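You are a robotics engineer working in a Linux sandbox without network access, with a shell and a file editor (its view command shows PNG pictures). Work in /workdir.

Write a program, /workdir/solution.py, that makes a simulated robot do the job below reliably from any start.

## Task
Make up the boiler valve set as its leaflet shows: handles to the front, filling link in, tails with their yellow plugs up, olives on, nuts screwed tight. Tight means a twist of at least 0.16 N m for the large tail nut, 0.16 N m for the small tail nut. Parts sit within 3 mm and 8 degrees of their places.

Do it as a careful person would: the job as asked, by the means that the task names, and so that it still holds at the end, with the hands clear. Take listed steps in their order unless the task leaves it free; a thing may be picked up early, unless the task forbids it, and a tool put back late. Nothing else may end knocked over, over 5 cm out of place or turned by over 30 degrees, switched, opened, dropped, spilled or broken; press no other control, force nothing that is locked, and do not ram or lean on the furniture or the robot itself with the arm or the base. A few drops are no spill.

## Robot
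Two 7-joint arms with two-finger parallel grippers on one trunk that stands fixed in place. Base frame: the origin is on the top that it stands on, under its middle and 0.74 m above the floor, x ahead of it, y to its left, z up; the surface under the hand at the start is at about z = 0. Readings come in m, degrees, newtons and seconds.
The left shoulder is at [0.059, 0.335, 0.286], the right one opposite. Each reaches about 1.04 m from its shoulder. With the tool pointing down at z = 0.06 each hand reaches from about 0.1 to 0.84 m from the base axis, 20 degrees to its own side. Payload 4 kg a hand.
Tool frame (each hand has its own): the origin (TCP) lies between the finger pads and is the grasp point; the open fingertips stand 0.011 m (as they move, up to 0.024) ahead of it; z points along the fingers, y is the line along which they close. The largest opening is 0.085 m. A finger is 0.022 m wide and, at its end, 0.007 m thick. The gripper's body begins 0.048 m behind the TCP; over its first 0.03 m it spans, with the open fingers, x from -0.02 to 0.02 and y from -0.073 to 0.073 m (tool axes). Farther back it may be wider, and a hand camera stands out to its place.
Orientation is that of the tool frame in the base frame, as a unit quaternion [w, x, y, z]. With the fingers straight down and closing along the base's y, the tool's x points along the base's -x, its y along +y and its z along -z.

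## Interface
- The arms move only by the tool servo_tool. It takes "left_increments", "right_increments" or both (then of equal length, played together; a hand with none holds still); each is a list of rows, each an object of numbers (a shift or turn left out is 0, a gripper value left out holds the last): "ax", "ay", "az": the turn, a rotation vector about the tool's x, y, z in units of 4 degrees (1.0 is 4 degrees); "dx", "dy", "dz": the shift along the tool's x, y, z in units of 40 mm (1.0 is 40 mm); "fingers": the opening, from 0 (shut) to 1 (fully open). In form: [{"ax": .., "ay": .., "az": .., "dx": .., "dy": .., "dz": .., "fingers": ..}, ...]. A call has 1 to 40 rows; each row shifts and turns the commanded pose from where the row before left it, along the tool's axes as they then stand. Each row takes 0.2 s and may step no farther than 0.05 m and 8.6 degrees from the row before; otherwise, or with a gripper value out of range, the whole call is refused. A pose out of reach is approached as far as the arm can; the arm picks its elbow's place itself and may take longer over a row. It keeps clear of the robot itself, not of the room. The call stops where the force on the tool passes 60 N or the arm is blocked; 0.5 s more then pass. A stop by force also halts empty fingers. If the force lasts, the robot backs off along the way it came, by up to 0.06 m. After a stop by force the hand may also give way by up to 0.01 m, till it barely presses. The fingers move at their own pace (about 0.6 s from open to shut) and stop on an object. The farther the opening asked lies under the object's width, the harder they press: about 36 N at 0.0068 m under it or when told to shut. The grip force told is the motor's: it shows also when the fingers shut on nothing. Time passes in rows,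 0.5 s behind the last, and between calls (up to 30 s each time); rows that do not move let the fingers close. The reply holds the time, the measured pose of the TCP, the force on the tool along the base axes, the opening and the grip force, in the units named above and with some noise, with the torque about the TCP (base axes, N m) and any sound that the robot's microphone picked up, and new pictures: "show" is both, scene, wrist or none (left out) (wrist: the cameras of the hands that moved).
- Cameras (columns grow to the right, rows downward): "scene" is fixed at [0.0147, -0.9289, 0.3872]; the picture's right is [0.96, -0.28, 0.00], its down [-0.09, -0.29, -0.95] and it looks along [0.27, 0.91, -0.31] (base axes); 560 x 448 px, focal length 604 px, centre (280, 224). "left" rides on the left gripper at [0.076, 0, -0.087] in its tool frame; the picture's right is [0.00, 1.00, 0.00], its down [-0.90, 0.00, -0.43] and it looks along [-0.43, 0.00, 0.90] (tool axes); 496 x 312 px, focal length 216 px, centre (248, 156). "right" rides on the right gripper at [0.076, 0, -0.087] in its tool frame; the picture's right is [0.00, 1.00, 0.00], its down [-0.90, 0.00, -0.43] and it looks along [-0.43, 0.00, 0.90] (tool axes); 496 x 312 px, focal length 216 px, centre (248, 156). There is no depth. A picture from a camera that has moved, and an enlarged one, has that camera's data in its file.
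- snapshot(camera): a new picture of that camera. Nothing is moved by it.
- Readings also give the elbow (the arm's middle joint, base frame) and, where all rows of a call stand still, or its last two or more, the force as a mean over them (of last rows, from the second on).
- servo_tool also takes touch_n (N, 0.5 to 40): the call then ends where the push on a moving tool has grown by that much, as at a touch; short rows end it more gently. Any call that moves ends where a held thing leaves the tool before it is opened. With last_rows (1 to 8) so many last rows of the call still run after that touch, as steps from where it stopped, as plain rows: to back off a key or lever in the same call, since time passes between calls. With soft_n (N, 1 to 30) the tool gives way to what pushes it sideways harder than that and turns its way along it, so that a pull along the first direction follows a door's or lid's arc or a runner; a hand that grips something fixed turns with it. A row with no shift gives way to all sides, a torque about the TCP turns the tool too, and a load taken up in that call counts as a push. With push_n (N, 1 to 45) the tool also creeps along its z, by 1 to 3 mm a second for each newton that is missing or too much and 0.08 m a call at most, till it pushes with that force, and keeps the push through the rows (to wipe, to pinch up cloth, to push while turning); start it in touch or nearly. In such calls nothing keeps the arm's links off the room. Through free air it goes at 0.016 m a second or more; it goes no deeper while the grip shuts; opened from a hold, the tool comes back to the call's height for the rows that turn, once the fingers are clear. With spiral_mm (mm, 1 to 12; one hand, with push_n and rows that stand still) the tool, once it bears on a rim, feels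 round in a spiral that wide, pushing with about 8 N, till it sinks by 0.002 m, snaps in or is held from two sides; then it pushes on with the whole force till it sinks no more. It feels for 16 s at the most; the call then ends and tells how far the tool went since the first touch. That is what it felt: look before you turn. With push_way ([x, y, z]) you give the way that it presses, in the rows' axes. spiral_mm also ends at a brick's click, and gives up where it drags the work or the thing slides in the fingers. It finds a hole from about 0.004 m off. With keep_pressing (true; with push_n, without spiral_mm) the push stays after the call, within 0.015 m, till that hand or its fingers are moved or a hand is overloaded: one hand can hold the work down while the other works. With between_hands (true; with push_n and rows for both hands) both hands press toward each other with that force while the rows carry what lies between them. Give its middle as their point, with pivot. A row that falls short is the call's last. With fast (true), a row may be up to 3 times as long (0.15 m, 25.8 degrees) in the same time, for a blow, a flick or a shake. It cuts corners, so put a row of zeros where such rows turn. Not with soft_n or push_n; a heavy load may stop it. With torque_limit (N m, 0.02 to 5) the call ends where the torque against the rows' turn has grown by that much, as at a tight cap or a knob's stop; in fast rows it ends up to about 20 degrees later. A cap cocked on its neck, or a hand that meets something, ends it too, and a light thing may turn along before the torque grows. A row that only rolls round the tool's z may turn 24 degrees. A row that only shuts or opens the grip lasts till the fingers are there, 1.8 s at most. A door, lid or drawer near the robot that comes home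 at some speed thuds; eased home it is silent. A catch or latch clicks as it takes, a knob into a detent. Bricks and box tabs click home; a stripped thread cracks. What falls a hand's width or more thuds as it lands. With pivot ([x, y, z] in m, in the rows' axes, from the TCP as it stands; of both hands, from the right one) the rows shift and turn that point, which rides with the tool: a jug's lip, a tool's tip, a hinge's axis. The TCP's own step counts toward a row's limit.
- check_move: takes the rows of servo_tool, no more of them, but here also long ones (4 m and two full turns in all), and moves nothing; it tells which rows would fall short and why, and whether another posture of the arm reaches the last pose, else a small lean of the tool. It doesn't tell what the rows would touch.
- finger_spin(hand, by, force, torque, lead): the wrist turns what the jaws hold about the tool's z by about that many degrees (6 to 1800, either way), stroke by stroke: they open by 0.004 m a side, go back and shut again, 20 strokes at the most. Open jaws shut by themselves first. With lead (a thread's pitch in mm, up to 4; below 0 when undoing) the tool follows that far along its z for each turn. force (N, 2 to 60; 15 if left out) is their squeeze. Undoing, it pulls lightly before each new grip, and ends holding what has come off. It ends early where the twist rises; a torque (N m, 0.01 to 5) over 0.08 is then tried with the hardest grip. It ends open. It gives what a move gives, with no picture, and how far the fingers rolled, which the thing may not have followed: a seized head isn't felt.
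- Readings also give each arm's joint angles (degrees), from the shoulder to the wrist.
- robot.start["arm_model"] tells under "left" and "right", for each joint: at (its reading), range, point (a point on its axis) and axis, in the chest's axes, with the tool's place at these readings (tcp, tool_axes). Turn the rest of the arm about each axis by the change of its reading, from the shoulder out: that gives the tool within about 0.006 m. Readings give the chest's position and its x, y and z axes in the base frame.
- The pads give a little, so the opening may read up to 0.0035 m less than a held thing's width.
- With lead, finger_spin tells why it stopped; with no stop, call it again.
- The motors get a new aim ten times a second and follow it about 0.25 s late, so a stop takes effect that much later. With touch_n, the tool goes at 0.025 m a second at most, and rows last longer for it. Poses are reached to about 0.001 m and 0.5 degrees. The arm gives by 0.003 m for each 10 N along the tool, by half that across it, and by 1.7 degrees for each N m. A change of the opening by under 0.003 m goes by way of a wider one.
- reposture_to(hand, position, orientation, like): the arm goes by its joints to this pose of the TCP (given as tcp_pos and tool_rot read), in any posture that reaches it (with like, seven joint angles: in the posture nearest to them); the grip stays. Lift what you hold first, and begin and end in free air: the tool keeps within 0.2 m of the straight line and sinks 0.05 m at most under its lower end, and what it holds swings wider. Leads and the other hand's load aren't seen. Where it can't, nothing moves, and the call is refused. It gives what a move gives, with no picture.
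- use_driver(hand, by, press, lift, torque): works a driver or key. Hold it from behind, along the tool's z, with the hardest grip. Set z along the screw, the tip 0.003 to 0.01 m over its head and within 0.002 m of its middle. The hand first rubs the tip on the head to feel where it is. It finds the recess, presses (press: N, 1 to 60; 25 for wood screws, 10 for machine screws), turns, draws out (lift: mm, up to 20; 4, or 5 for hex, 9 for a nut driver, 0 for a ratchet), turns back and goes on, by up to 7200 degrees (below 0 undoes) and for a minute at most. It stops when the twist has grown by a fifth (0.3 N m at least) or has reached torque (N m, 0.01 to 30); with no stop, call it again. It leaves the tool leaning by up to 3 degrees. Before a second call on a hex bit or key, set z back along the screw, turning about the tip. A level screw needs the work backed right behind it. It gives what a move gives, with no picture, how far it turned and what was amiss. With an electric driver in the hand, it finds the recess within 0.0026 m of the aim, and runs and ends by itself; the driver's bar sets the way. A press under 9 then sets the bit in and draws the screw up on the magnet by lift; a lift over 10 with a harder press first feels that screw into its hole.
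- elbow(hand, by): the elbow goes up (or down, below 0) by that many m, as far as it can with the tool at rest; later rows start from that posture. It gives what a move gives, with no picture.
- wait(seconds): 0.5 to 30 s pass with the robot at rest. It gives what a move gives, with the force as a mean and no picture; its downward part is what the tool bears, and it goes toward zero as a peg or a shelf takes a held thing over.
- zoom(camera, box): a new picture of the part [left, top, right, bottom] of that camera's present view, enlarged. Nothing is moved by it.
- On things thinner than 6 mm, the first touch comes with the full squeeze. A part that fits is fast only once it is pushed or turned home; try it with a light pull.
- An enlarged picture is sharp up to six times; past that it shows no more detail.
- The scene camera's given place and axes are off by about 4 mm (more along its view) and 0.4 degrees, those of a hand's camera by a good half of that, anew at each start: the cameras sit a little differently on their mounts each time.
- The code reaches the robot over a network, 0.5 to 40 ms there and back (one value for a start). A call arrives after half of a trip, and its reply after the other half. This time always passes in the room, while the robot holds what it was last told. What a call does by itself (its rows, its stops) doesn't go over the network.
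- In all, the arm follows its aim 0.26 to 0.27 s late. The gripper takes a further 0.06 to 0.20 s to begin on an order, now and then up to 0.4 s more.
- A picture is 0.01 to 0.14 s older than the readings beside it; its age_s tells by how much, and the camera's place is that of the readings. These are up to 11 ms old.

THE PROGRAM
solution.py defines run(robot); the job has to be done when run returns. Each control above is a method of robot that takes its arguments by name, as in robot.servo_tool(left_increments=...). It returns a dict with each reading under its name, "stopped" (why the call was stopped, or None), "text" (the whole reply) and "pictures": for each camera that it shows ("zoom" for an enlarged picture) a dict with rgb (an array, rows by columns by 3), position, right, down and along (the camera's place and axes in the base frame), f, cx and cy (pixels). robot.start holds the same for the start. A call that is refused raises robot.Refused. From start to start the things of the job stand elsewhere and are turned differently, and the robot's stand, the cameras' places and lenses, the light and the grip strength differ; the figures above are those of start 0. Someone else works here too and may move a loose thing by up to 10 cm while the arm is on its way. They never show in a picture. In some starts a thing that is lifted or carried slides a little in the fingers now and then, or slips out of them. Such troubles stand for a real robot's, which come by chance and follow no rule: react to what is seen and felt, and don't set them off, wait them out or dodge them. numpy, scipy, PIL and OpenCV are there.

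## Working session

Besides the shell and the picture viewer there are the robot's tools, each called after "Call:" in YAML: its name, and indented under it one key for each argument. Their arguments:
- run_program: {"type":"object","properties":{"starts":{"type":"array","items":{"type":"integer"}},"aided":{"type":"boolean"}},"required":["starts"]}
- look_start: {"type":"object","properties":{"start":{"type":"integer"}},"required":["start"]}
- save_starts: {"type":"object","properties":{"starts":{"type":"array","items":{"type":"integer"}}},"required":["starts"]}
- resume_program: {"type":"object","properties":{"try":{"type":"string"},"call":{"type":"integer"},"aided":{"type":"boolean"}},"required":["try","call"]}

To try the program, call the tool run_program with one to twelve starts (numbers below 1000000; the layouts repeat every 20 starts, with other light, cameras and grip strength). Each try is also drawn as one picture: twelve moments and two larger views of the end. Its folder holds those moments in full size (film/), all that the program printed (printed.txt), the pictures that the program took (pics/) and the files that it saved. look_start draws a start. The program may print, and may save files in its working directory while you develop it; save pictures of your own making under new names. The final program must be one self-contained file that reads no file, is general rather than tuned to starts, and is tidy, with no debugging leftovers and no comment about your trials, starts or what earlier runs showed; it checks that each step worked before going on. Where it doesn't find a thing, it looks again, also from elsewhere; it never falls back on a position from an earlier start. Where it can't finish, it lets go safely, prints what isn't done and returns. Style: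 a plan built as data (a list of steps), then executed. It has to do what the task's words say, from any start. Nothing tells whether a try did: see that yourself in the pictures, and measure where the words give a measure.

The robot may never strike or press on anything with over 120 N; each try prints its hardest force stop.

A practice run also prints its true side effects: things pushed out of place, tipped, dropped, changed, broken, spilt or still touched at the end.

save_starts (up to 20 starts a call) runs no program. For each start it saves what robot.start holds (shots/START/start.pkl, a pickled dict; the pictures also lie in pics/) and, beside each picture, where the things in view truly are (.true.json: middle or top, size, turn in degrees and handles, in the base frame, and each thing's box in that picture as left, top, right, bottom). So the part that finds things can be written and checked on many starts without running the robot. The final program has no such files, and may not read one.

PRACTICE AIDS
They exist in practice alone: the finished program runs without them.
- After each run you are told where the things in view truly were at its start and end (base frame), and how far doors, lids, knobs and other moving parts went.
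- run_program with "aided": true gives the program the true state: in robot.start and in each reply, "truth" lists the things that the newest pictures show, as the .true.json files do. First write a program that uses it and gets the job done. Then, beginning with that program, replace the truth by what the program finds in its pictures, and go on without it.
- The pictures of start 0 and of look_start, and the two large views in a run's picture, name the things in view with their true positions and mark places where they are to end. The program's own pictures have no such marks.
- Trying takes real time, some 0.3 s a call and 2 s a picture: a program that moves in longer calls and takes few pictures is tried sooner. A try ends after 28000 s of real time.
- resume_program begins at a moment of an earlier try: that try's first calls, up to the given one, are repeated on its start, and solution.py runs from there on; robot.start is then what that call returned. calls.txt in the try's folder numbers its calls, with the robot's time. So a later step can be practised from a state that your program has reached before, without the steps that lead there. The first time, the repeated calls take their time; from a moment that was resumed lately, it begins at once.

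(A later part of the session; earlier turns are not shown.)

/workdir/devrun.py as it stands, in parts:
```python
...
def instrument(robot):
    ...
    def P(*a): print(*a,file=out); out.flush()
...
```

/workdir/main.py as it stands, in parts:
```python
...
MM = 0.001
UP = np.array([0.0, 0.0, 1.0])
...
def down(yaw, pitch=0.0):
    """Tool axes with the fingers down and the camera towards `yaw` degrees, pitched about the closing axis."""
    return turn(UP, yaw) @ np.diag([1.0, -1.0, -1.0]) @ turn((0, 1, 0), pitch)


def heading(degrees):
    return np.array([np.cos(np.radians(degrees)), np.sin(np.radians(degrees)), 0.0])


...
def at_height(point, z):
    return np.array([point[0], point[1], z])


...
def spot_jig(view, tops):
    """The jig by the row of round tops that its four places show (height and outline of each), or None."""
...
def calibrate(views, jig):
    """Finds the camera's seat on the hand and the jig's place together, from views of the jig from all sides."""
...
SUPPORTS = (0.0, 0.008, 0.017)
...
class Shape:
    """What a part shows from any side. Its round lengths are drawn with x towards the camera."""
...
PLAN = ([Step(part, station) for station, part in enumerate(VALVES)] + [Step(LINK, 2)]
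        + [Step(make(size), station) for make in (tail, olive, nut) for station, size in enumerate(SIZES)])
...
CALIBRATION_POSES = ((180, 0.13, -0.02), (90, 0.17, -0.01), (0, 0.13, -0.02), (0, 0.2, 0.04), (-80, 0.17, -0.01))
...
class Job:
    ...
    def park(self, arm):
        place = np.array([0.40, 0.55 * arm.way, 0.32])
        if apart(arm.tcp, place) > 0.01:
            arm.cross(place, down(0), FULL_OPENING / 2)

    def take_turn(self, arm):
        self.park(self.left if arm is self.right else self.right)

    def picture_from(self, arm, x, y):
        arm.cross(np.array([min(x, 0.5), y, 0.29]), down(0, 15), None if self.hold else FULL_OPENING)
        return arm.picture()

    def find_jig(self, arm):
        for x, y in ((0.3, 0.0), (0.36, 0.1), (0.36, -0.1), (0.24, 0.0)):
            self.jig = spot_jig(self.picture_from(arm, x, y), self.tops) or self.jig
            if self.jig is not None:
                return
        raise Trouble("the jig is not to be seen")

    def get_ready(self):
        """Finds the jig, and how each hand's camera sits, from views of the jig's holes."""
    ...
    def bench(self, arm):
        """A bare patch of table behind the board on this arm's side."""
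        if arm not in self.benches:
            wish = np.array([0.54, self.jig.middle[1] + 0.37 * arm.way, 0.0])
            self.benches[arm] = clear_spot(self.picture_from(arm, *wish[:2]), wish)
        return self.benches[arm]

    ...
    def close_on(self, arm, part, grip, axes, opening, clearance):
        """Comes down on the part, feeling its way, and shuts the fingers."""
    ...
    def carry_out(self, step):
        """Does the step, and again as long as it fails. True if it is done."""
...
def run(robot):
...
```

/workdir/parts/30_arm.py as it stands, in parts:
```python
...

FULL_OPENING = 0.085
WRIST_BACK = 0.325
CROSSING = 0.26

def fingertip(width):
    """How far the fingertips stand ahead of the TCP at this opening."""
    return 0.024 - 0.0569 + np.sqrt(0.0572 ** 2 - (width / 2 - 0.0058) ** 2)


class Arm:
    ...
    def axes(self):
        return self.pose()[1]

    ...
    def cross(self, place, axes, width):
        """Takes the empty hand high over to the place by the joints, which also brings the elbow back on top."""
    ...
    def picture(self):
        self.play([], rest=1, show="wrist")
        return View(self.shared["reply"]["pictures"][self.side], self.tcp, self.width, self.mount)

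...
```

```bash
cd /workdir; cat parts/60_job.py; cat devrun.py drop.py build.py
```

```text
# ---------------------------------------------------------------- the job

@dataclass(frozen=True)
class Step:
    part: Part
    station: int

    def __str__(self):
        return f"{self.part.name} at place {self.station + 1}"


VALVES = (valve("large", "red"), valve("small", "red"), valve("small", "blue"), valve("large", "blue"))
SIZES = ("large", "small", "small", "large")
PLAN = ([Step(part, station) for station, part in enumerate(VALVES)] + [Step(LINK, 2)]
        + [Step(make(size), station) for make in (tail, olive, nut) for station, size in enumerate(SIZES)])

ATTEMPTS = 7
PALM = 0.0481
RUN_DOWN, NUT_TIGHT_TOP = 1380, 0.1132
TORQUES = (0.25, 0.25, 0.22, 0.22, 0.2, 0.2)
LOOK_POINT = np.array([0.03, 0.0, 0.062])
LOOKOUTS = ((0.34, 0.24), (0.26, 0.33), (0.34, 0.42))
CALIBRATION_POSES = ((180, 0.13, -0.02), (90, 0.17, -0.01), (0, 0.13, -0.02), (0, 0.2, 0.04), (-80, 0.17, -0.01))
NUDGES = np.array([(0, 0, 0), (-1.5, 0, 0), (1.5, 0, 0), (0, 1.2, 0), (0, -1.2, 0), (-3, 0, 0), (3, 0, 0)]) * MM


@dataclass
class Hold:
    """A held part with its top and axes in the tool's frame."""
    part: Part
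    place: np.ndarray
    axes: np.ndarray


class Job:
    def __init__(self, robot):
        shared = {"reply": robot.start}
        self.left, self.right = Arm(robot, "left", shared), Arm(robot, "right", shared)
        self.jig = None
        self.tops = [(JIG_TOP, circle(radius - 0.3 * MM)) for radius in HOLE_RADII]
        self.hold = None
        self.surveys, self.benches = {}, {}
        self.taken, self.falls = [], []
        self.lost = None

    def debug(self, *what):
        pass

    # getting about

    def park(self, arm):
        place = np.array([0.40, 0.55 * arm.way, 0.32])
        if apart(arm.tcp, place) > 0.01:
            arm.cross(place, down(0), FULL_OPENING / 2)

    def take_turn(self, arm):
        self.park(self.left if arm is self.right else self.right)

    def picture_from(self, arm, x, y):
        arm.cross(np.array([min(x, 0.5), y, 0.29]), down(0, 15), None if self.hold else FULL_OPENING)
        return arm.picture()

    def find_jig(self, arm):
        for x, y in ((0.3, 0.0), (0.36, 0.1), (0.36, -0.1), (0.24, 0.0)):
            self.jig = spot_jig(self.picture_from(arm, x, y), self.tops) or self.jig
            if self.jig is not None:
                return
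        raise Trouble("the jig is not to be seen")

    def get_ready(self):
        """Finds the jig, and how each hand's camera sits, from views of the jig's holes."""
        for arm in (self.right, self.left):
            self.take_turn(arm)
            if self.jig is None:
                self.find_jig(arm)
            views = []
            for yaw, height, offset in CALIBRATION_POSES:
                yaw *= -arm.way
                go = arm.move if views else arm.cross
                go(at_height(self.jig.middle + heading(yaw) * offset, height), down(yaw), FULL_OPENING)
                views.append(arm.picture())
            arm.mount, self.jig = calibrate(views, self.jig)

    def bench(self, arm):
        """A bare patch of table behind the board on this arm's side."""
        if arm not in self.benches:
            wish = np.array([0.54, self.jig.middle[1] + 0.37 * arm.way, 0.0])
            self.benches[arm] = clear_spot(self.picture_from(arm, *wish[:2]), wish)
        return self.benches[arm]

    # finding

    def find(self, arm, part):
        """Place and yaw of an upright part of this kind, from a close look."""
        for seen in self.likely(arm, part):
            facing = seen.yaw + 90 if part.family == "link" else 0
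            axes = down(facing, arm.reach_pitch(seen.top, facing))
            arm.cross(seen.top - axes @ LOOK_POINT, axes, part.width + 0.02)
            view = arm.close_up(seen.top, 0.045 if part.family in ("valve", "link") else 0.03)
            found = recognise(view, part, seen.top, seen.yaw, 0.008)
            self.debug("confirm", arm, part, None, (seen.top * 1000, found))
            if found:
                return found
        raise Trouble(f"the {part.name} is not to be seen")

    def likely(self, arm, part):
        """Places where such a part may stand, looking ever farther afield; a fallen one is stood up on the way."""
        way = 1 if part.family in ("valve", "link") else -1
        if self.lost is not None:
            point, self.lost = self.lost, None
            yield from self.strays(arm, part, point)
        for _ in range(2):
            if way not in self.surveys:
                self.surveys[way] = [self.picture_from(arm, x, y * way) for x, y in LOOKOUTS]
                self.taken = []
            for seen in candidates(part, self.surveys[way], np.array([0.33, 0.33 * way, part.waiting]), (0.22, 0.3)):
                if self.is_loose(seen.top) and all(np.linalg.norm(seen.top - gone) > 0.008 for gone in self.taken):
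                    yield from self.checked(arm, part, seen)
            del self.surveys[way]
        for y, x in product((0.3, 0.05, 0.5, -0.2), (0.32, 0.49, 0.15)):
            yield from self.strays(arm, part, np.array([x, self.jig.middle[1] + y * way, 0.03]))

    def is_loose(self, point):
        """Whether a thing here would not be one of those already fitted."""
        return point[2] < 0.04 or all(apart(point, self.jig.hole(station)) > 0.045
                                      for station, (height, _) in enumerate(self.tops) if height > JIG_TOP)

    def inspect(self, arm, point, radius):
        """Enlarged pictures of the point from three sides."""
        views = []
        for dx, dy in ((-0.03, 0.14), (-0.18, 0.0), (-0.03, -0.14)):
            place = np.array([np.clip(point[0] + dx, 0.16, 0.5), point[1] + dy, 0.29])
            place = arm.shoulder + (place - arm.shoulder) * min(1.0, 0.6 / apart(place, arm.shoulder))
            arm.cross(place, down(0, 15 if point[0] > place[0] else 0), FULL_OPENING)
            views.append(arm.close_up(point, radius))
        return views

    def checked(self, arm, part, seen):
        """The part as seen, unless it has been knocked askew by a fall near it."""
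        if part.profile and any(apart(seen.top, fall) < 0.13 for fall in self.falls):
            views = self.inspect(arm, seen.top - UP * part.length / 2, 0.02 + part.length / 2)
            exact = Shape(part).refine(views, seen.top[None], seen.axes[None], [(1.5, 1), (1, 1), (0.6, 1), (0.4, 1)])
            self.debug("checked", arm, part, None, (exact.top * 1000, exact.tilt, exact.score))
            if exact.score > 0.5 and exact.tilt > (4 if part.band else 10):
                yield from self.rescued(arm, part, exact)
                return
        yield seen

    def strays(self, arm, part, point):
        """Parts of this kind near the point, fallen ones first."""
        if part.family == "link":
            return
        found = sightings(part, self.inspect(arm, at_height(point, 0.03), 0.125), point, self.is_loose)
        self.debug("strays", arm, part, None, (point * 1000, [(s.top * 1000, round(s.tilt), round(s.score, 2)) for s in found]))
        for seen in sorted(found, key=lambda seen: seen.tilt < 20):
            heights = [part.waiting, *(support + part.length for support in SUPPORTS)]
            height = min(heights, key=lambda height: abs(height - seen.top[2]))
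            if seen.tilt >= 20:
                views = self.inspect(arm, seen.top - seen.axes[:, 2] * part.length / 2, 0.02 + part.length / 2)
                seen = Shape(part).refine(views, seen.top[None], seen.axes[None], [(1.5, 1), (1, 1), (0.6, 1), (0.4, 1)])
                self.debug("fallen", arm, part, None, (seen.top * 1000, seen.tilt, seen.score))
                if seen.score > 0.5:
                    yield from self.rescued(arm, part, seen)
            elif height == part.waiting:
                yield from self.checked(arm, part, Sighting(at_height(seen.top, height), seen.axes, seen.score))
            else:
                yield Sighting(at_height(seen.top, height) if abs(height - seen.top[2]) < 0.004 else seen.top, seen.axes, 1)

    # handling

    def close_on(self, arm, part, grip, axes, opening, clearance):
        """Comes down on the part, feeling its way, and shuts the fingers."""
        arm.travel(grip + UP * clearance, axes, grip[2] + clearance, opening)
        if arm.move(grip + UP * MM, step=0.005, touch_n=6) and arm.tcp[2] - grip[2] > 0.006:
            raise Trouble(f"something is in the way of the {part.name}")
        arm.settle(grip, axes, 0.6 * MM)
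        if not -3.5 * MM < arm.fingers(0) - part.width < 1.5 * MM:
            raise Trouble(f"the fingers did not close on the {part.name}")

    def ease_up(self, arm, part, top):
        """Lifts the part off its board. An olive sits tight on its peg and is worked loose."""
        if part.family == "olive":
            start, axes = arm.aim
            twists = [turn(UP, 4 * (-1) ** k) for k in range(1, 9)] + [np.eye(3)]
            arm.play((top + twist @ (start - top) + UP * 0.4 * MM * k, twist @ axes) for k, twist in enumerate(twists, 1))
        arm.move(arm.aim[0] + UP * 0.014, step=0.005, touch_n=6 if part.family == "valve" else 3.5)
        self.check_hold(arm)

    def check_hold(self, arm):
        if not -4 * MM < arm.width - self.hold.part.width < 3.5 * MM:
            raise Trouble(f"the {self.hold.part.name} slipped out of the fingers")

    def pick(self, arm, part, place, yaw):
        outward = arm.outward(place)
        facing = {"valve": outward + np.clip(wrap(yaw - outward), -165, 165), "link": yaw + 90,
                  "nut": outward + wrap(yaw - outward, 60)}.get(part.family, 0)
        axes = down(facing, arm.reach_pitch(place, facing))
        grip = place - UP * part.cover / 2 - axes[:, 2] * (fingertip(part.width) - part.cover / 2)
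        grip[2] += max(0, MM + 0.011 * abs(axes[2, 0]) + axes[2, 2] * -fingertip(part.width) + place[2] - part.length - grip[2]
                       ) if abs(place[2] - part.waiting) > MM else 0
        self.close_on(arm, part, grip, axes, part.width + (0.02 if part.length > 0.03 else 0.012), part.cover + 0.006)
        tcp, axes = arm.pose()
        self.taken.append(place)
        self.hold = Hold(part, axes.T @ (place - tcp) * (1, 0, 1),
                         axes.T @ turn(UP, yaw if part.family in ("valve", "link") else facing))
        self.debug("gripped", arm, part, self.hold)
        self.ease_up(arm, part, place)
        if part.family == "olive":
            shift = self.measure_creep(arm, heading(facing), -3, 4)
            self.debug("shift", arm, part, self.hold, shift)

    def measure_creep(self, arm, way, least, most):
        """Sees how far the held part has crept along this way (within limits, in mm), and notes its new place."""
        tcp, axes = arm.pose()
        top = tcp + axes @ self.hold.place + way * (least + most) / 2 * MM
        view = arm.close_up(top, 0.045 if self.hold.part.family == "link" else 0.025)
        best, score = match(view, outline_of(self.hold.part),
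                            lambda rows: (top + rows * MM * way, (axes @ self.hold.axes)[None]), [(most - least) / 2])
        if score > 0.35:
            self.hold.place = axes.T @ (top + best[0] * MM * way - tcp)
        return best[0] + (least + most) / 2, score

    def rescued(self, arm, part, seen):
        """Takes a fallen part to the bench and stands it up there; one that lies flat is first laid ready for that."""
        bench, axis = self.bench(arm), seen.axes[:, 2]
        toward, outward = bearing(axis), arm.outward(seen.top)
        if apart(seen.top, bench) < 0.1 and abs(wrap(toward - 90 * arm.way)) < 55 and seen.tilt > 50 and part.band:
            yaw, pitch = toward + 180, min(seen.tilt / 2, 50)
        else:
            yaw = outward + wrap(toward - outward, 180)
            pitch = arm.reach_pitch(seen.top, yaw)
        axes = down(yaw, pitch)
        across, along = axis @ axes[:, 0], -axis @ axes[:, 2]
        beyond = 0.007 if part.band else 0.003
        depth = {"valve": 0.022, "tail": 0.036}.get(part.family, 0) - beyond * along - 0.011 * abs(across)
        tips = seen.top - axis * max(depth, 0.0035) + axes[:, 2] * beyond
        tips[2] = max(tips[2], max(Shape(part).lowest(seen.top, axis), 0) + 0.011 * abs(axes[2, 0]) + 1.5 * MM)
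        grip = tips - axes[:, 2] * fingertip(part.width)
        arm.cross(at_height(grip, 0.2), axes, part.width + 0.012)
        self.close_on(arm, part, grip, axes, None, 0.04)
        tcp, axes = arm.pose()
        self.hold = Hold(part, axes.T @ (seen.top - tcp) * (1, 0, 1), axes.T @ seen.axes)
        self.debug("rescue", arm, part, self.hold)
        self.ease_up(arm, part, seen.top)
        self.surveys = {}
        if self.set_down(arm):
            yield Sighting(at_height(bench, part.length), np.eye(3), 1)
        self.lost = bench
        raise Trouble(f"the {part.name} is not standing yet")

    def set_down(self, arm):
        """Stands the held part on the bench, or lays it there if the hand cannot lean that far. True if it stands."""
        part, axis = self.hold.part, self.hold.axes[:, 2]
        pitch = np.degrees(np.arctan2(axis[0], -axis[2]))
        stands = abs(pitch) < 58 or not part.band
        arm.move(at_height(arm.aim[0], max(arm.aim[0][2], CROSSING)), step=0.02)
        bench = self.bench(arm)
        if stands:
            axes = down(-90 * arm.way * np.sign(pitch) * (abs(pitch) > 10), np.clip(pitch, -58, 58))
            rest = at_height(bench, part.length) - axes @ self.hold.place
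        else:
            axes = down(90 * arm.way * np.sign(pitch), pitch - 90 * np.sign(pitch))
            rest = at_height(bench, part.width / 2) - axes @ (self.hold.place - axis * part.length / 2)
        arm.travel(rest + UP * (0.02 if stands else 0.05), axes, CROSSING)
        self.check_hold(arm)
        arm.move(rest - UP * 0.008, step=0.003, touch_n=3)
        self.debug("set down", arm, part, self.hold, (round(pitch), (arm.tcp - rest) * 1000))
        self.hold = None
        arm.play([], part.width + 0.004, rest=3)
        arm.fingers(part.width + 0.018)
        arm.move(arm.aim[0] - axes[:, 2] * 0.05, step=0.015)
        arm.move(at_height(arm.aim[0], 0.22), step=0.025)
        return stands

    def let_go(self, arm, part):
        """After trouble: sets a part that is still held down on the bench, and takes the hand up."""
        arm.aim, self.surveys = arm.pose(), {}
        arm.play([], rest=3)
        if self.hold and -2 * MM < arm.width - part.width < 3.5 * MM:
            if not arm.move(arm.aim[0] + UP * max(0.0, 0.225 - arm.aim[0][2]), step=0.005, touch_n=15):
                self.set_down(arm)
                self.lost = self.bench(arm)
        if self.hold:
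            self.hold, self.lost = None, arm.tcp
            self.falls.append(arm.tcp)
        if arm.tcp[2] < 0.215:
            arm.fingers(part.width + 0.01)
            arm.move(at_height(arm.aim[0], 0.22), step=0.02)

    # fitting

    def target(self, step):
        """The middle of the opening or the top that takes this step's part, and its outline."""
< truncated lines 296-313 >
...arm)
            point, outline = self.target(step)
            yaw = self.jig.yaw + 90 * (part.family == "nut")
            aside = -heading(self.jig.yaw + 90 * (part.family == "nut")) * 0.04
            place, axes = self.pose_over(at_height(point + aside, clear), 0, yaw)
            arm.move(at_height(arm.aim[0], max(place[2], arm.aim[0][2])), step=0.02)
            arm.move(place, axes)
            self.check_hold(arm)
            view = arm.close_up(point, 0.05 if part.family == "link" else 0.025)
            point, seen_yaw, score = match_level(view, outline, point, 0.006, self.jig.yaw, 4 * (part.family == "link"))
            self.debug("target", arm, part, self.hold, (point * 1000, seen_yaw, score))
            if score > 0.4:
                yaw = seen_yaw if part.family == "link" else yaw
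                arm.move(*self.pose_over(at_height(point, clear), 0, yaw))
                return point, yaw
        raise Trouble(f"the place for the {part.name} is not to be seen")

    def fit(self, arm, step):
        """Lowers the held part into its place; where it meets the rim, tries again a little to one side."""
        part = step.part
        point, yaw = self.sight_target(arm, step)
        depth = point[2] + part.length - part.fitted
        deepest = self.pose_over(point, -depth - 0.003, yaw)[0][2]
        arm.move(*self.pose_over(point, 0.014, yaw), step=0.01)
        for nudge in NUDGES:
            self.check_hold(arm)
            slide = self.measure_creep(arm, -UP, -4, 12)
            hover, axes = self.pose_over(point + turn(UP, yaw) @ nudge, 0.005, yaw)
            arm.move(hover + UP * MM, step=0.004)
            arm.settle(hover, axes, 0.4 * MM)
            self.debug("hover", arm, part, self.hold, slide)
            for force in (5, 8, 12):
                arm.move(at_height(arm.aim[0], deepest), step=0.003, touch_n=force)
                self.check_hold(arm)
                sunk = hover[2] - 0.005 - arm.tcp[2]
                self.debug("down", arm, part, None, (depth - sunk) * 1000)
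                if sunk < 0.004 or depth - sunk < (0.007 if part.family == "olive" else 0.002):
                    break
            if depth - sunk < min(0.012, 0.6 * depth):
                self.hold = None
                arm.fingers(part.width + 0.008)
                return point, yaw
            arm.move(at_height(arm.aim[0], hover[2] + 0.006), step=0.005, touch_n=15)
        raise Trouble(f"the {part.name} does not go home")

    def is_seated(self, arm, step, point):
        """Whether a look from above shows the valve, link or tail standing home over this point."""
        part = step.part
        top = at_height(point, part.fitted)
        height = max(0.205 * (part.family != "valve"), part.fitted + 0.055)
        arm.move(at_height(arm.aim[0], max(arm.aim[0][2], height)), step=0.02)
        axes = down(self.jig.yaw + 90 * (part.family == "link"))
        arm.travel(at_height(top, height), axes, arm.aim[0][2], part.width + 0.02)
        found = recognise(arm.close_up(top, 0.045), part, top, self.jig.yaw, 0.008)
        self.debug("seated", arm, part, None, found and ((found[0] - top) * 1000, found[1] - self.jig.yaw))
        return bool(found) and apart(found[0], top) < (0.005 if part.family == "tail" else 0.002) and (
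            abs(wrap(found[1] - self.jig.yaw)) < 7)

    def is_on_tail(self, arm, step):
        """Whether the fingers feel the olive or the nut round the foot of the tail."""
        part = step.part
        point, outline = self.target(step)
        axes = down(self.jig.yaw, -20 * (part.family == "olive"))
        arm.cross(point + UP * 0.055, down(self.jig.yaw), part.width + 0.01)
        point, _, score = match_level(arm.close_up(point, 0.025), outline, point, 0.006)
        if score < 0.4:
            self.find_jig(arm)
            raise Trouble(f"the place for the {part.name} is not to be seen")
        grip = at_height(point, 0.1085 if part.family == "olive" else 0.111) - axes[:, 2] * fingertip(part.width)
        arm.move(at_height(grip, arm.aim[0][2]), axes)
        arm.move(grip, step=0.005, touch_n=5)
        width = arm.fingers(0)
        felt = width > part.width - (0.0015 if part.family == "olive" else 0.003)
        if felt and part.family == "nut":
            arm.play(arm.rolling(self.jig.yaw - 35, 5), rest=1, torque_limit=TORQUES[0])
        self.debug("felt", arm, part, None, (width, felt))
        arm.fingers(part.width + 0.008)
        arm.move(at_height(arm.aim[0], 0.205), step=0.02)
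        return (point, arm.yaw) if felt else None

    def tighten(self, arm, part, top, yaw):
        """Screws the nut down stroke by stroke, with the tail between the fingers, and then slowly up to the torque."""
        opening, turned, met, torques = part.width + 0.006, 0.0, False, list(TORQUES)
        while torques:
            slow = met or turned > RUN_DOWN - 30
            start = self.jig.yaw + 100 if slow else arm.outward(top) + 120
            start += wrap(yaw - start, 60)
            high = top - UP * (PALM - 0.028)
            arm.play(arm.line(high, down(yaw), step=0.015), opening)
            arm.play(arm.rolling(start) + arm.line(top - UP * (PALM - 0.005), start=(high, down(start)), step=0.012))
            arm.settle(top - UP * (PALM - 0.002), down(start), 0.6 * MM)
            arm.move(at_height(arm.aim[0], arm.aim[0][2] + top[2] - PALM - 1.5 * MM * slow - arm.tcp[2]))
            arm.fingers(0)
            end = start - (100 if slow else min(240, RUN_DOWN - turned))
            stop = arm.play(arm.rolling(end, 3 if slow else 20), rest=1, torque_limit=torques.pop(0) if slow else TORQUES[0])
            met, on_nut, yaw = "torque" in (stop or ""), arm.width > part.width - 0.003, arm.yaw
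            turned += start - yaw
            self.debug("stroke", arm, part, None, (round(turned), (stop or "")[:70]))
            arm.fingers(opening)
            if slow and met and on_nut:
                break
        else:
            raise Trouble(f"the {part.name} does not come tight")
        arm.move(at_height(top, 0.205), step=0.02)
        point = at_height(top, NUT_TIGHT_TOP)
        place, _, score = match_level(arm.close_up(point, 0.025), outline_of(part), point, 0.005)
        self.debug("tight", arm, part, None, ((place - point) * 1000, score))

    # the steps

    def attempt(self, arm, step, again):
        part = step.part
        on_tail = part.family in ("olive", "nut")
        self.take_turn(arm)
        placed = None
        if again:
            placed = self.is_on_tail(arm, step) if on_tail else self.is_seated(arm, step, self.target(step)[0])
        if placed:
            self.lost = None
        else:
            self.pick(arm, part, *self.find(arm, part))
            placed = self.fit(arm, step)
            if not on_tail and not self.is_seated(arm, step, placed[0]):
                self.lost = placed[0]
                raise Trouble(f"the {part.name} is not seated")
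        if part.family == "nut":
            self.tighten(arm, part, *placed)
        elif part.family == "olive":
            arm.move(at_height(arm.aim[0], 0.205), step=0.02)
        elif part.family != "link":
            self.tops[step.station] = (part.fitted, outline_of(part))

    def carry_out(self, step):
        """Does the step, and again as long as it fails. True if it is done."""
        arm = self.left if step.part.family == "valve" else self.right
        at_jig = False
        for _ in range(ATTEMPTS):
            try:
                self.attempt(arm, step, at_jig)
                return True
            except Trouble as trouble:
                print(f"{step}: {trouble}")
                self.debug("trouble", arm, step.part, None, trouble)
                at_jig = apart(arm.tcp, self.jig.hole(step.station)) < 0.08
                self.recover(arm, step.part)
        return False

    def recover(self, arm, part):
        for _ in range(3):
            try:
                return self.let_go(arm, part)
            except Trouble as trouble:
                print(f"while letting go: {trouble}")


def run(robot):
    job = Job(robot)
    left_to_do = list(PLAN)
    try:
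        job.get_ready()
        while left_to_do and job.carry_out(left_to_do[0]):
            left_to_do.pop(0)
        job.park(job.left)
        job.park(job.right)
    except Trouble as trouble:
        print(trouble)
    print("Not done: " + ", ".join(map(str, left_to_do)) if left_to_do else "The valve set is made up.")
"""dev wrapper: records views, logs truth"""
from exp import *
import main, time, traceback
def part_name(p): return {'valve':lambda:f"{p.name.split()[0]} {p.colour}-handled valve",'tail':lambda:p.name.split()[0]+' plugged copper tail','olive':lambda:p.name.split()[0]+' tail olive','nut':lambda:p.name.split()[0]+' tail nut','link':lambda:'filling link'}[p.family]()
def instrument(robot):
    robot=Rec(robot); out=open('dbg.txt','w'); cnt=[0]
    def P(*a): print(*a,file=out); out.flush()
    robot.P=P
    def nearest(p,at):
        c=[t for t in robot.truth or [] if t['name']==part_name(p)]
        return min(c,key=lambda t:np.linalg.norm(np.array(t['centre'])-at)) if c else None
    def wrapv(name):
        f=getattr(main.Arm,name)
        def g(self,*a,**k):
            v=f(self,*a,**k); cnt[0]+=1; v.truth=robot.truth; v.mount=self.mount; keep(v,f'{robot.n:04d}{self.side[0]}'); return v
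        setattr(main.Arm,name,g)
    wrapv('picture'); wrapv('close_up')
    def debug(self,tag,arm,part,hold,extra=None):
        s=f'#{robot.n} t{arm.shared["reply"]["time_s"]:.0f} {part.name} {tag} w{arm.width*1000:.1f} F{arm.reading("force")} {"" if extra is None else extra}'
        if tag in('gripped','hover') and robot.truth is not None:
            arm.close_up(arm.tcp+arm.axes@np.array([0,0,0.025]),0.05)
        if hold is not None and tag in('gripped','hover','target'):
            top=arm.tcp+arm.axes@hold.place; t=nearest(part,top)
            if t:
                c=np.r_[t['centre'][:2],t['foot_top_z'][1]-0.010*(part.family=='link')]
                if part.family=='valve': c=c+heading(t['yaw']+90)*(0.0045 if 'red' in t['name'] else -0.008)
                s+=f" err{np.round((c-top)*1000,1)} yaw{t['yaw']} tilt{t['tilt']}"
        P(s)
    main.Job.debug=debug
    return robot
def run(robot):
    robot=instrument(robot); t0=time.time()
    try:
        job=main.Job(robot); job.get_ready(); bad=set()
        for step in main.PLAN:
            if step.station in bad: continue
            if step.part.family=='link' and bad&{2,3}: continue
            for k in range(3):
                try: job.do(step); break
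                except Trouble as e:
                    print('#%d'%robot.n,e,end='; '); robot.P('#%d TROUBLE'%robot.n,e)
                    arm=job.left if step.part.family=='valve' else job.right
                    if 'to be seen' in str(e) and 'place for' not in str(e) and k: bad.add(step.station) if step.part.family in('valve','tail') else 0; break
                    at=arm.tcp; arm.play([],rest=5); arm.picture()
                    if arm.width>0.005 and 'place for' in str(e): arm.move(at_height(arm.aim[0],0.26)); arm.move(np.array([0.5,0.1*job.way(arm),0.12]),down(0))
                    arm.fingers(step.part.width+0.01); arm.move(at_height(arm.aim[0],0.26))
                    if 'slipped' in str(e):
                        for dx,dy in ((-0.06,-0.08),(-0.06,0.08),(0.02,0)):
                            arm.cross(np.array([max(at[0],0.34)+dx,at[1]+dy,0.29]),down(0,15),0.085); arm.picture()
                    robot.P('at',at*1000,[(t['centre'],t['tilt']) for t in robot.truth if t['name']==part_name(step.part)])
                    job.surveys={}; job.taken=[]
            else:
                if step.part.family in('valve','tail'): bad.add(step.station)
        job.park(job.right)
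    except Exception as e:
        print('EXC',robot.n,repr(e)[:300]); robot.P(traceback.format_exc())
    print('calls',robot.n,'real %.0f'%(time.time()-t0),'cpu %.0f'%time.process_time())
"""dev: drop every part, record the poses and pictures"""
from devrun import *
from t2 import part_of, top_of
def run(robot):
    robot=instrument(robot); rng=np.random.default_rng(int(time.time()*1000)%100000)
    main.Job.debug=lambda *a:None
    job=main.Job(robot); job.get_ready(); res=[]
    def things(fam): return [t for t in robot.truth if t['name'].split()[-1] in fam]
    for arm,way,fams in((job.left,1,('valve','link')),(job.right,-1,('olive','nut','tail'))):
        if way==-1: job.take_turn(arm)
        job.survey(arm,way)
        arm.cross(np.array([0.3,0.36*way,0.29]),down(0,15),0.085); arm.picture()
        T=sorted(things(fams),key=lambda t:fams.index(t['name'].split()[-1]))
        for t in T:
            p=part_of(t['name']); place=top_of(t,p); yaw=t['yaw']+(0 if p.family=='nut' else 90)
            f=job.grasp_yaw(arm,p,place,yaw); pit=arm.reach_pitch(place,f)
            if pit is None: continue
            axes=down(f,pit); arm.cross(place-axes@LOOK_POINT,axes,p.width+0.02); arm.picture()
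            now=[u for u in robot.truth if u['name']==t['name'] and apart(u['centre'],t['centre'])<0.006 and u['tilt']<5]
            if not now: continue
            try: job.pick(arm,p,top_of(now[0],p),yaw)
            except Trouble as e: print(e,end=';'); arm.fingers(p.width+0.01); arm.move(at_height(arm.aim[0],0.22)); continue
            h=rng.uniform(0.01,0.10); z=arm.aim[0][2]+h
            arm.move(at_height(arm.aim[0],z),step=0.02); arm.play([(at_height(arm.aim[0],z+0.01),arm.aim[1])],p.width+0.005,rest=6)
            arm.move(at_height(arm.aim[0],max(z+0.02,0.22))); arm.picture()
            res.append((p.name,t['centre'],h+0.02))
        job.surveys={}; job.survey(arm,way)
        arm.cross(np.array([0.36,0.36*way,0.32]),down(0,15),0.085); arm.picture()
        T=things(fams); out=[]
        for t in T:
            p=part_of(t['name']); c=np.array(t['centre'])
            std={'valve':0.049,'tail':0.051,'olive':0.0285,'nut':0.026,'link':0.029}[p.family]
            if t['tilt']<4 and abs(c[2]-std)<0.002: continue
            out.append(f"{p.name.split()[0][0]}{p.family[0]}:{t['tilt']}/{c[2]*1000:.0f}")
            robot.P('ODD',robot.n,t)
            if t['tilt']<4 and p.family in('nut',): continue
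            for yaw in (0,-70*way,70*way):
                pit=arm.reach_pitch(c+UP*0.13,yaw)
                if pit is None: continue
                axes=down(yaw,pit)
                try: arm.cross(at_height(c-axes@np.array([0.03,0,0.13]),0.16),axes,0.085)
                except robot.Refused: continue
                v=arm.close_up(c,0.075 if p.family in('valve','tail') else 0.045)
                robot.P('VIEW',f'{robot.n:04d}{arm.side[0]}')
        print(len(T),' '.join(out))
    robot.P(res)
import glob
src=''.join(open(f).read() for f in sorted(glob.glob('/workdir/parts/*.py')))
open('/workdir/main.py','w').write(src)
```

```bash
cd /workdir; sed -n 290,320p parts/60_job.py; cat exp.py rec.py dbg.sh lg.sh hist.py
```

```text
            arm.move(at_height(arm.aim[0], 0.22), step=0.02)

    # fitting

    def target(self, step):
        """The middle of the opening or the top that takes this step's part, and its outline."""
        if step.part.family == "link":
            middle = (self.jig.hole(2) + self.jig.hole(3)) / 2 + heading(self.jig.yaw) * PORT_BEHIND
            return at_height(middle, PORT_TOP), joined(rings(*PORT_RIM).moved((0, y, 0)) for y in (-0.033, 0.033))
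        height, outline = self.tops[step.station]
        return at_height(self.jig.hole(step.station), height), outline

    def pose_over(self, point, gap, yaw):
        """The hand's pose that holds the part upright with its foot this far above the point."""
        axes = turn(UP, yaw) @ self.hold.axes.T
        return point + UP * (self.hold.part.length + gap) - axes @ self.hold.place, axes

    def sight_target(self, arm, step):
        """Brings the part near its place and looks at that closely. Gives the place and the yaw for the part."""
        part = step.part
        clear = 0.14 if part.band else max(0.115, *(height for height, _ in self.tops)) + 0.012
        for again in (False, True):
            if again:
                self.find_jig(arm)
            point, outline = self.target(step)
            yaw = self.jig.yaw + 90 * (part.family == "nut")
            aside = -heading(self.jig.yaw + 90 * (part.family == "nut")) * 0.04
            place, axes = self.pose_over(at_height(point + aside, clear), 0, yaw)
            arm.move(at_height(arm.aim[0], max(place[2], arm.aim[0][2])), step=0.02)
            arm.move(place, axes)
            self.check_hold(arm)
import sys; sys.path.insert(0,'/workdir')
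from main import *
from rec import *
import json
np.set_printoptions(precision=2,suppress=True,linewidth=170)
def swing(a,p,y0,y1,pitch=0):
    n=max(1,int(np.ceil(abs(y1-y0)/90))); p0=a.aim[0]; poses=[]; s=a.aim
    for i in range(1,n+1):
        poses+=a.line(p0+(p-p0)*i/n,down(y0+(y1-y0)*i/n,pitch*i/n),start=s); s=poses[-1]
    a.play(poses,rest=1)
def setup(robot):
    robot=Rec(robot); sh={'reply':robot.start}; L=Arm(robot,'left',sh); R=Arm(robot,'right',sh)
    m,jig=pickle.load(open('/workdir/cal0.pkl','rb')); L.mount=m['l']; R.mount=m['r']
    return robot,L,R,jig
def over(a,p,R,z=0.2,**k):
    a.move(at_height(a.aim[0],max(z,a.aim[0][2]))); a.move(at_height(p,z),R,**k)
def say(a,tag,ref=None):
    p,R=a.pose(); print(tag,(p-(0 if ref is None else ref))*1000,'F',a.reading('force'),'T',a.reading('ft_torque'),'w',a.width*1000,a.shared['reply']['stopped'] or '')
def side(robot,P,half,name):
    p=robot.start['pictures'].get('scene') or pickle.load(open('/workdir/shots/0/start.pkl','rb'))['pictures']['scene']
    d=P-p['position']; u=p['cx']+p['f']*(d@p['right'])/(d@p['along']); v=p['cy']+p['f']*(d@p['down'])/(d@p['along'])
    r=robot.zoom(camera='scene',box=[int(u-half),int(v-half*0.8),int(u+half),int(v+half*0.8)]); Image.fromarray(r['pictures']['zoom']['rgb']).save(name+'.png')
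def draw(v,o,place,axes=np.eye(3),scale=2,im=None,col=(0,255,0)):
    im=cv2.resize(np.clip(v.rgb,0,255).astype(np.uint8),None,fx=scale,fy=scale,interpolation=cv2.INTER_CUBIC) if im is None else im
    for u in v.project(place+o.points@axes.T)*scale: cv2.circle(im,(int(u[0]),int(u[1])),1,col,-1)
    return im
def profile(v,c,lo=0.003,hi=0.019):
    E=edge_field(v.rgb,1.0); rs=np.arange(lo,hi,0.00005); s=np.array([agreement(v,E,c+circle(r).points,circle(r).ways).mean() for r in rs])
    return ' '.join('%.2f:%.2f'%(rs[i]*1000,s[i]) for i in range(1,len(s)-1) if s[i]>s[i-1] and s[i]>=s[i+1] and s[i]>0.3)
def lean_for(a,p,yaw,least=0.268):
    for pitch in range(0,-50,-2):
        if np.linalg.norm(p-down(yaw,pitch)[:,2]*(WRIST_BACK+0.02)-a.shoulder)>least: return pitch
def tru(robot,*names):
    for t in robot.truth:
        if any(n in t['name'] for n in names): print('   ',t['name'],t['centre'],t['yaw'],t['tilt'],t['foot_top_z'])
"""dev: recording proxy + helpers"""
import pickle, os, numpy as np, main
from PIL import Image
VERB=[1]
def fill(start):
    import re
    n=int(re.search(r'start(\d+)',os.getcwd()).group(1))%20
    base=pickle.load(open(f'/workdir/shots/{n}/start.pkl','rb')); d=dict(start)
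    d['pictures']={**base['pictures'],**(start.get('pictures') or {})}; d.setdefault('arm_model',base['arm_model']); return d
class Rec:
    def __init__(s,robot):
        s._r=robot; s.start=fill(robot.start); s.Refused=robot.Refused; s.n=0; s.truth=robot.start.get('truth'); s.log=open('log.txt','w')
    def __getattr__(s,name):
        def f(**kw):
            r=getattr(s._r,name)(**kw); s.n+=1
            if r.get('truth'): s.truth=r['truth']
            h=kw.get('hand') or ('left' if 'left_increments' in kw else 'right' if 'right_increments' in kw else None)
            o={k:v for k,v in kw.items() if 'increments' not in k}
            if h and 'time_s' in r:
                rows=kw.get(h+'_increments',[])
                s.log.write(f"#{s.n} {r['time_s']} {name[:6]} {h[0]} n{len(rows)} {o if o else ''} p{np.round(np.array(r[h+'_tcp_pos'])*1000,1).tolist()} q{r[h+'_tool_rot']} F{r[h+'_force']} T{r[h+'_ft_torque']} w{r[h+'_width']*1000:.1f} g{r[h+'_gripper_force']} J{[round(a) for a in r[h+'_joint angles']]} {r['stopped'] or ''} {({k:v for k,v in r.items() if not k.startswith(('left','right','chest','stopped in')) and k not in ('stopped','text','time_s','pictures','truth','taken')} or '')}\n")
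            else: s.log.write(f"#{s.n} {name} {o}\n")
            s.log.flush(); s.last=r
            return r
        return f
def keep(view,name):
    os.makedirs('v',exist_ok=True)
    d=dict(view.__dict__); d['rgb']=view.rgb.astype(np.uint8); pickle.dump(d,open(f'v/{name}.pkl','wb')); Image.fromarray(d['rgb']).save(f'v/{name}.png'); return view
def load(path):
    v=main.View.__new__(main.View); v.__dict__.update(pickle.load(open(path,'rb'))); v.rgb=v.rgb.astype(np.float32); return v
def show(ims,path,cols=4,scale=1,labels=None):
    import cv2
    ims=[np.clip(i,0,255).astype(np.uint8) for i in ims]; ims=[np.dstack([i]*3) if i.ndim==2 else i for i in ims]
    if scale!=1: ims=[cv2.resize(i,None,fx=scale,fy=scale,interpolation=cv2.INTER_AREA if scale<1 else cv2.INTER_CUBIC) for i in ims]
    h=max(i.shape[0] for i in ims); w=max(i.shape[1] for i in ims); M=np.zeros((h*((len(ims)+cols-1)//cols),w*cols,3),np.uint8)
    for k,i in enumerate(ims):
        M[k//cols*h:k//cols*h+i.shape[0],k%cols*w:k%cols*w+i.shape[1]]=i
        if labels: cv2.putText(M,str(labels[k]),(k%cols*w+2,k//cols*h+11),0,0.4,(0,255,255),1)
    Image.fromarray(M).save(path)
#!/bin/bash
sed -E 's/np.float64\(([-0-9.]{1,5})[0-9e-]*\)/\1/g; s/([0-9]\.[0-9]{3})[0-9]+/\1/g; s/array//; s/  +/ /g; s/ F\[[^]]*\]//' runs/$1/dbg.txt | cut -c1-${2:-170}
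#!/bin/bash
# lg.sh run from to
sed -n "${2},${3}p" runs/$1/log.txt | sed -E "s/ q\[[^]]*\]//; s/'hand': '[a-z]*', //; s/'position'.*'like': \[[^]]*\]//; s/servo_ //; s/; the commanded pose now.*got//; s/stopped in row/STOP/" | cut -c1-${4:-190}
import sys,glob,pickle,numpy as np
run,key=sys.argv[1],sys.argv[2]; last=None
seen={}
for f in sorted(glob.glob(f'runs/{run}/v/*.pkl')):
    T=pickle.load(open(f,'rb')).get('truth') or []
    for t in T:
        if key in t['name']:
            k=(t['name'],tuple(np.round(np.array(t['centre'])/0.004).astype(int)),round(t['tilt']/15))
            if k not in seen: seen[k]=[f[-9:-4],f[-9:-4],t]
            seen[k][1]=f[-9:-4]
for k,(a,b,t) in seen.items(): print(a,b,t['name'],t['centre'],t['yaw'],t['tilt'])
```

```bash
cd /workdir; python3 - <<'E'
import re
p='parts/60_job.py'; s=open(p).read()
old=s[s.index("        grip = place - UP * part.cover / 2 - axes"):s.index("        self.close_on(arm, part, grip, axes, part.width + (0.02")]
new='''        grip = grip_for(part, place + (axes[:, 2] - UP) * part.cover / 2, axes, min(place[2] - part.length, SUPPORTS[-1]))
'''
s=s.replace(old,new)
old=s[s.index("        tips = seen.top - axis * max(depth"):s.index("        arm.cross(at_height(grip, 0.2), axes")]
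new='''        tips = seen.top - axis * max(depth, 0.0035) + axes[:, 2] * beyond
        grip = grip_for(part, tips, axes, max(Shape(part).lowest(seen.top, axis), 0) + 0.5 * MM)
'''
s=s.replace(old,new)
s=s.replace('''class Job:
''','''def grip_for(part, tips, axes, floor):
    """The TCP's place that brings the fingertips here, or as near as the floor under them allows."""
    lowest = floor + FINGER_WIDTH / 2 * abs(axes[2, 0]) + MM
    return at_height(tips, max(tips[2], lowest)) - axes[:, 2] * fingertip(part.width)


class Job:
''')
s=s.replace('''            self.jig = spot_jig(self.picture_from(arm, x, y), self.tops) or self.jig
            if self.jig is not None:
                return
''','''            jig = spot_jig(self.picture_from(arm, x, y), self.tops)
            if jig is not None:
                self.jig = jig
                return
''')
old=s[s.index("    def get_ready(self):"):s.index("    def bench(self, arm):")]
new='''    def get_ready(self, arm):
        """Finds the jig, and how this hand's camera sits, from views of the jig's holes."""
        self.take_turn(arm)
        for left in reversed(range(3)):
            try:
                if self.jig is None:
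                    self.find_jig(arm)
                views = []
                for yaw, height, offset in CALIBRATION_POSES:
                    yaw *= -arm.way
                    go = arm.move if views else arm.cross
                    go(at_height(self.jig.middle + heading(yaw) * offset, height), down(yaw), FULL_OPENING)
                    views.append(arm.picture())
                arm.mount, self.jig = calibrate(views, self.jig)
                return
            except Trouble:
                self.jig = None
                if not left:
                    raise

'''
s=s.replace(old,new)
old=s[s.index("def run(robot):"):]
new='''def run(robot):
    job = Job(robot)
    left_to_do = list(PLAN)
    try:
        for arm in (job.right, job.left):
            job.get_ready(arm)
        while left_to_do and job.carry_out(left_to_do[0]):
            left_to_do.pop(0)
    except Trouble as trouble:
        print(trouble)
    for arm in (job.left, job.right):
        try:
            job.park(arm)
        except Trouble as trouble:
            print(trouble)
    print("Not done: " + ", ".join(map(str, left_to_do)) if left_to_do else "The valve set is made up.")
'''
s=s.replace(old,new)
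open(p,'w').write(s)
p='parts/30_arm.py'; s=open(p).read()
s=s.replace("FULL_OPENING = 0.085\n","FULL_OPENING = 0.085\nFINGER_WIDTH = 0.022\n")
open(p,'w').write(s)
p='devrun.py'; s=open(p).read()
s=s[:s.index("def run(robot):")]+'''def run(robot):
    robot=instrument(robot); t0=time.time()
    try: main.run(robot)
    except Exception as e:
        print('EXC',robot.n,repr(e)[:300]); robot.P(traceback.format_exc())
    print('calls',robot.n,'real %.0f'%(time.time()-t0),'cpu %.0f'%time.process_time())
'''
open(p,'w').write(s)
E
python3 build.py; python3 -c "import main, devrun"; echo "import sys; sys.path.insert(0,'/workdir')
from devrun import run" > solution.py; cat solution.py; python3 -m pyflakes main.py 2>/dev/null | head
```

```text
import sys; sys.path.insert(0,'/workdir')
from devrun import run
```

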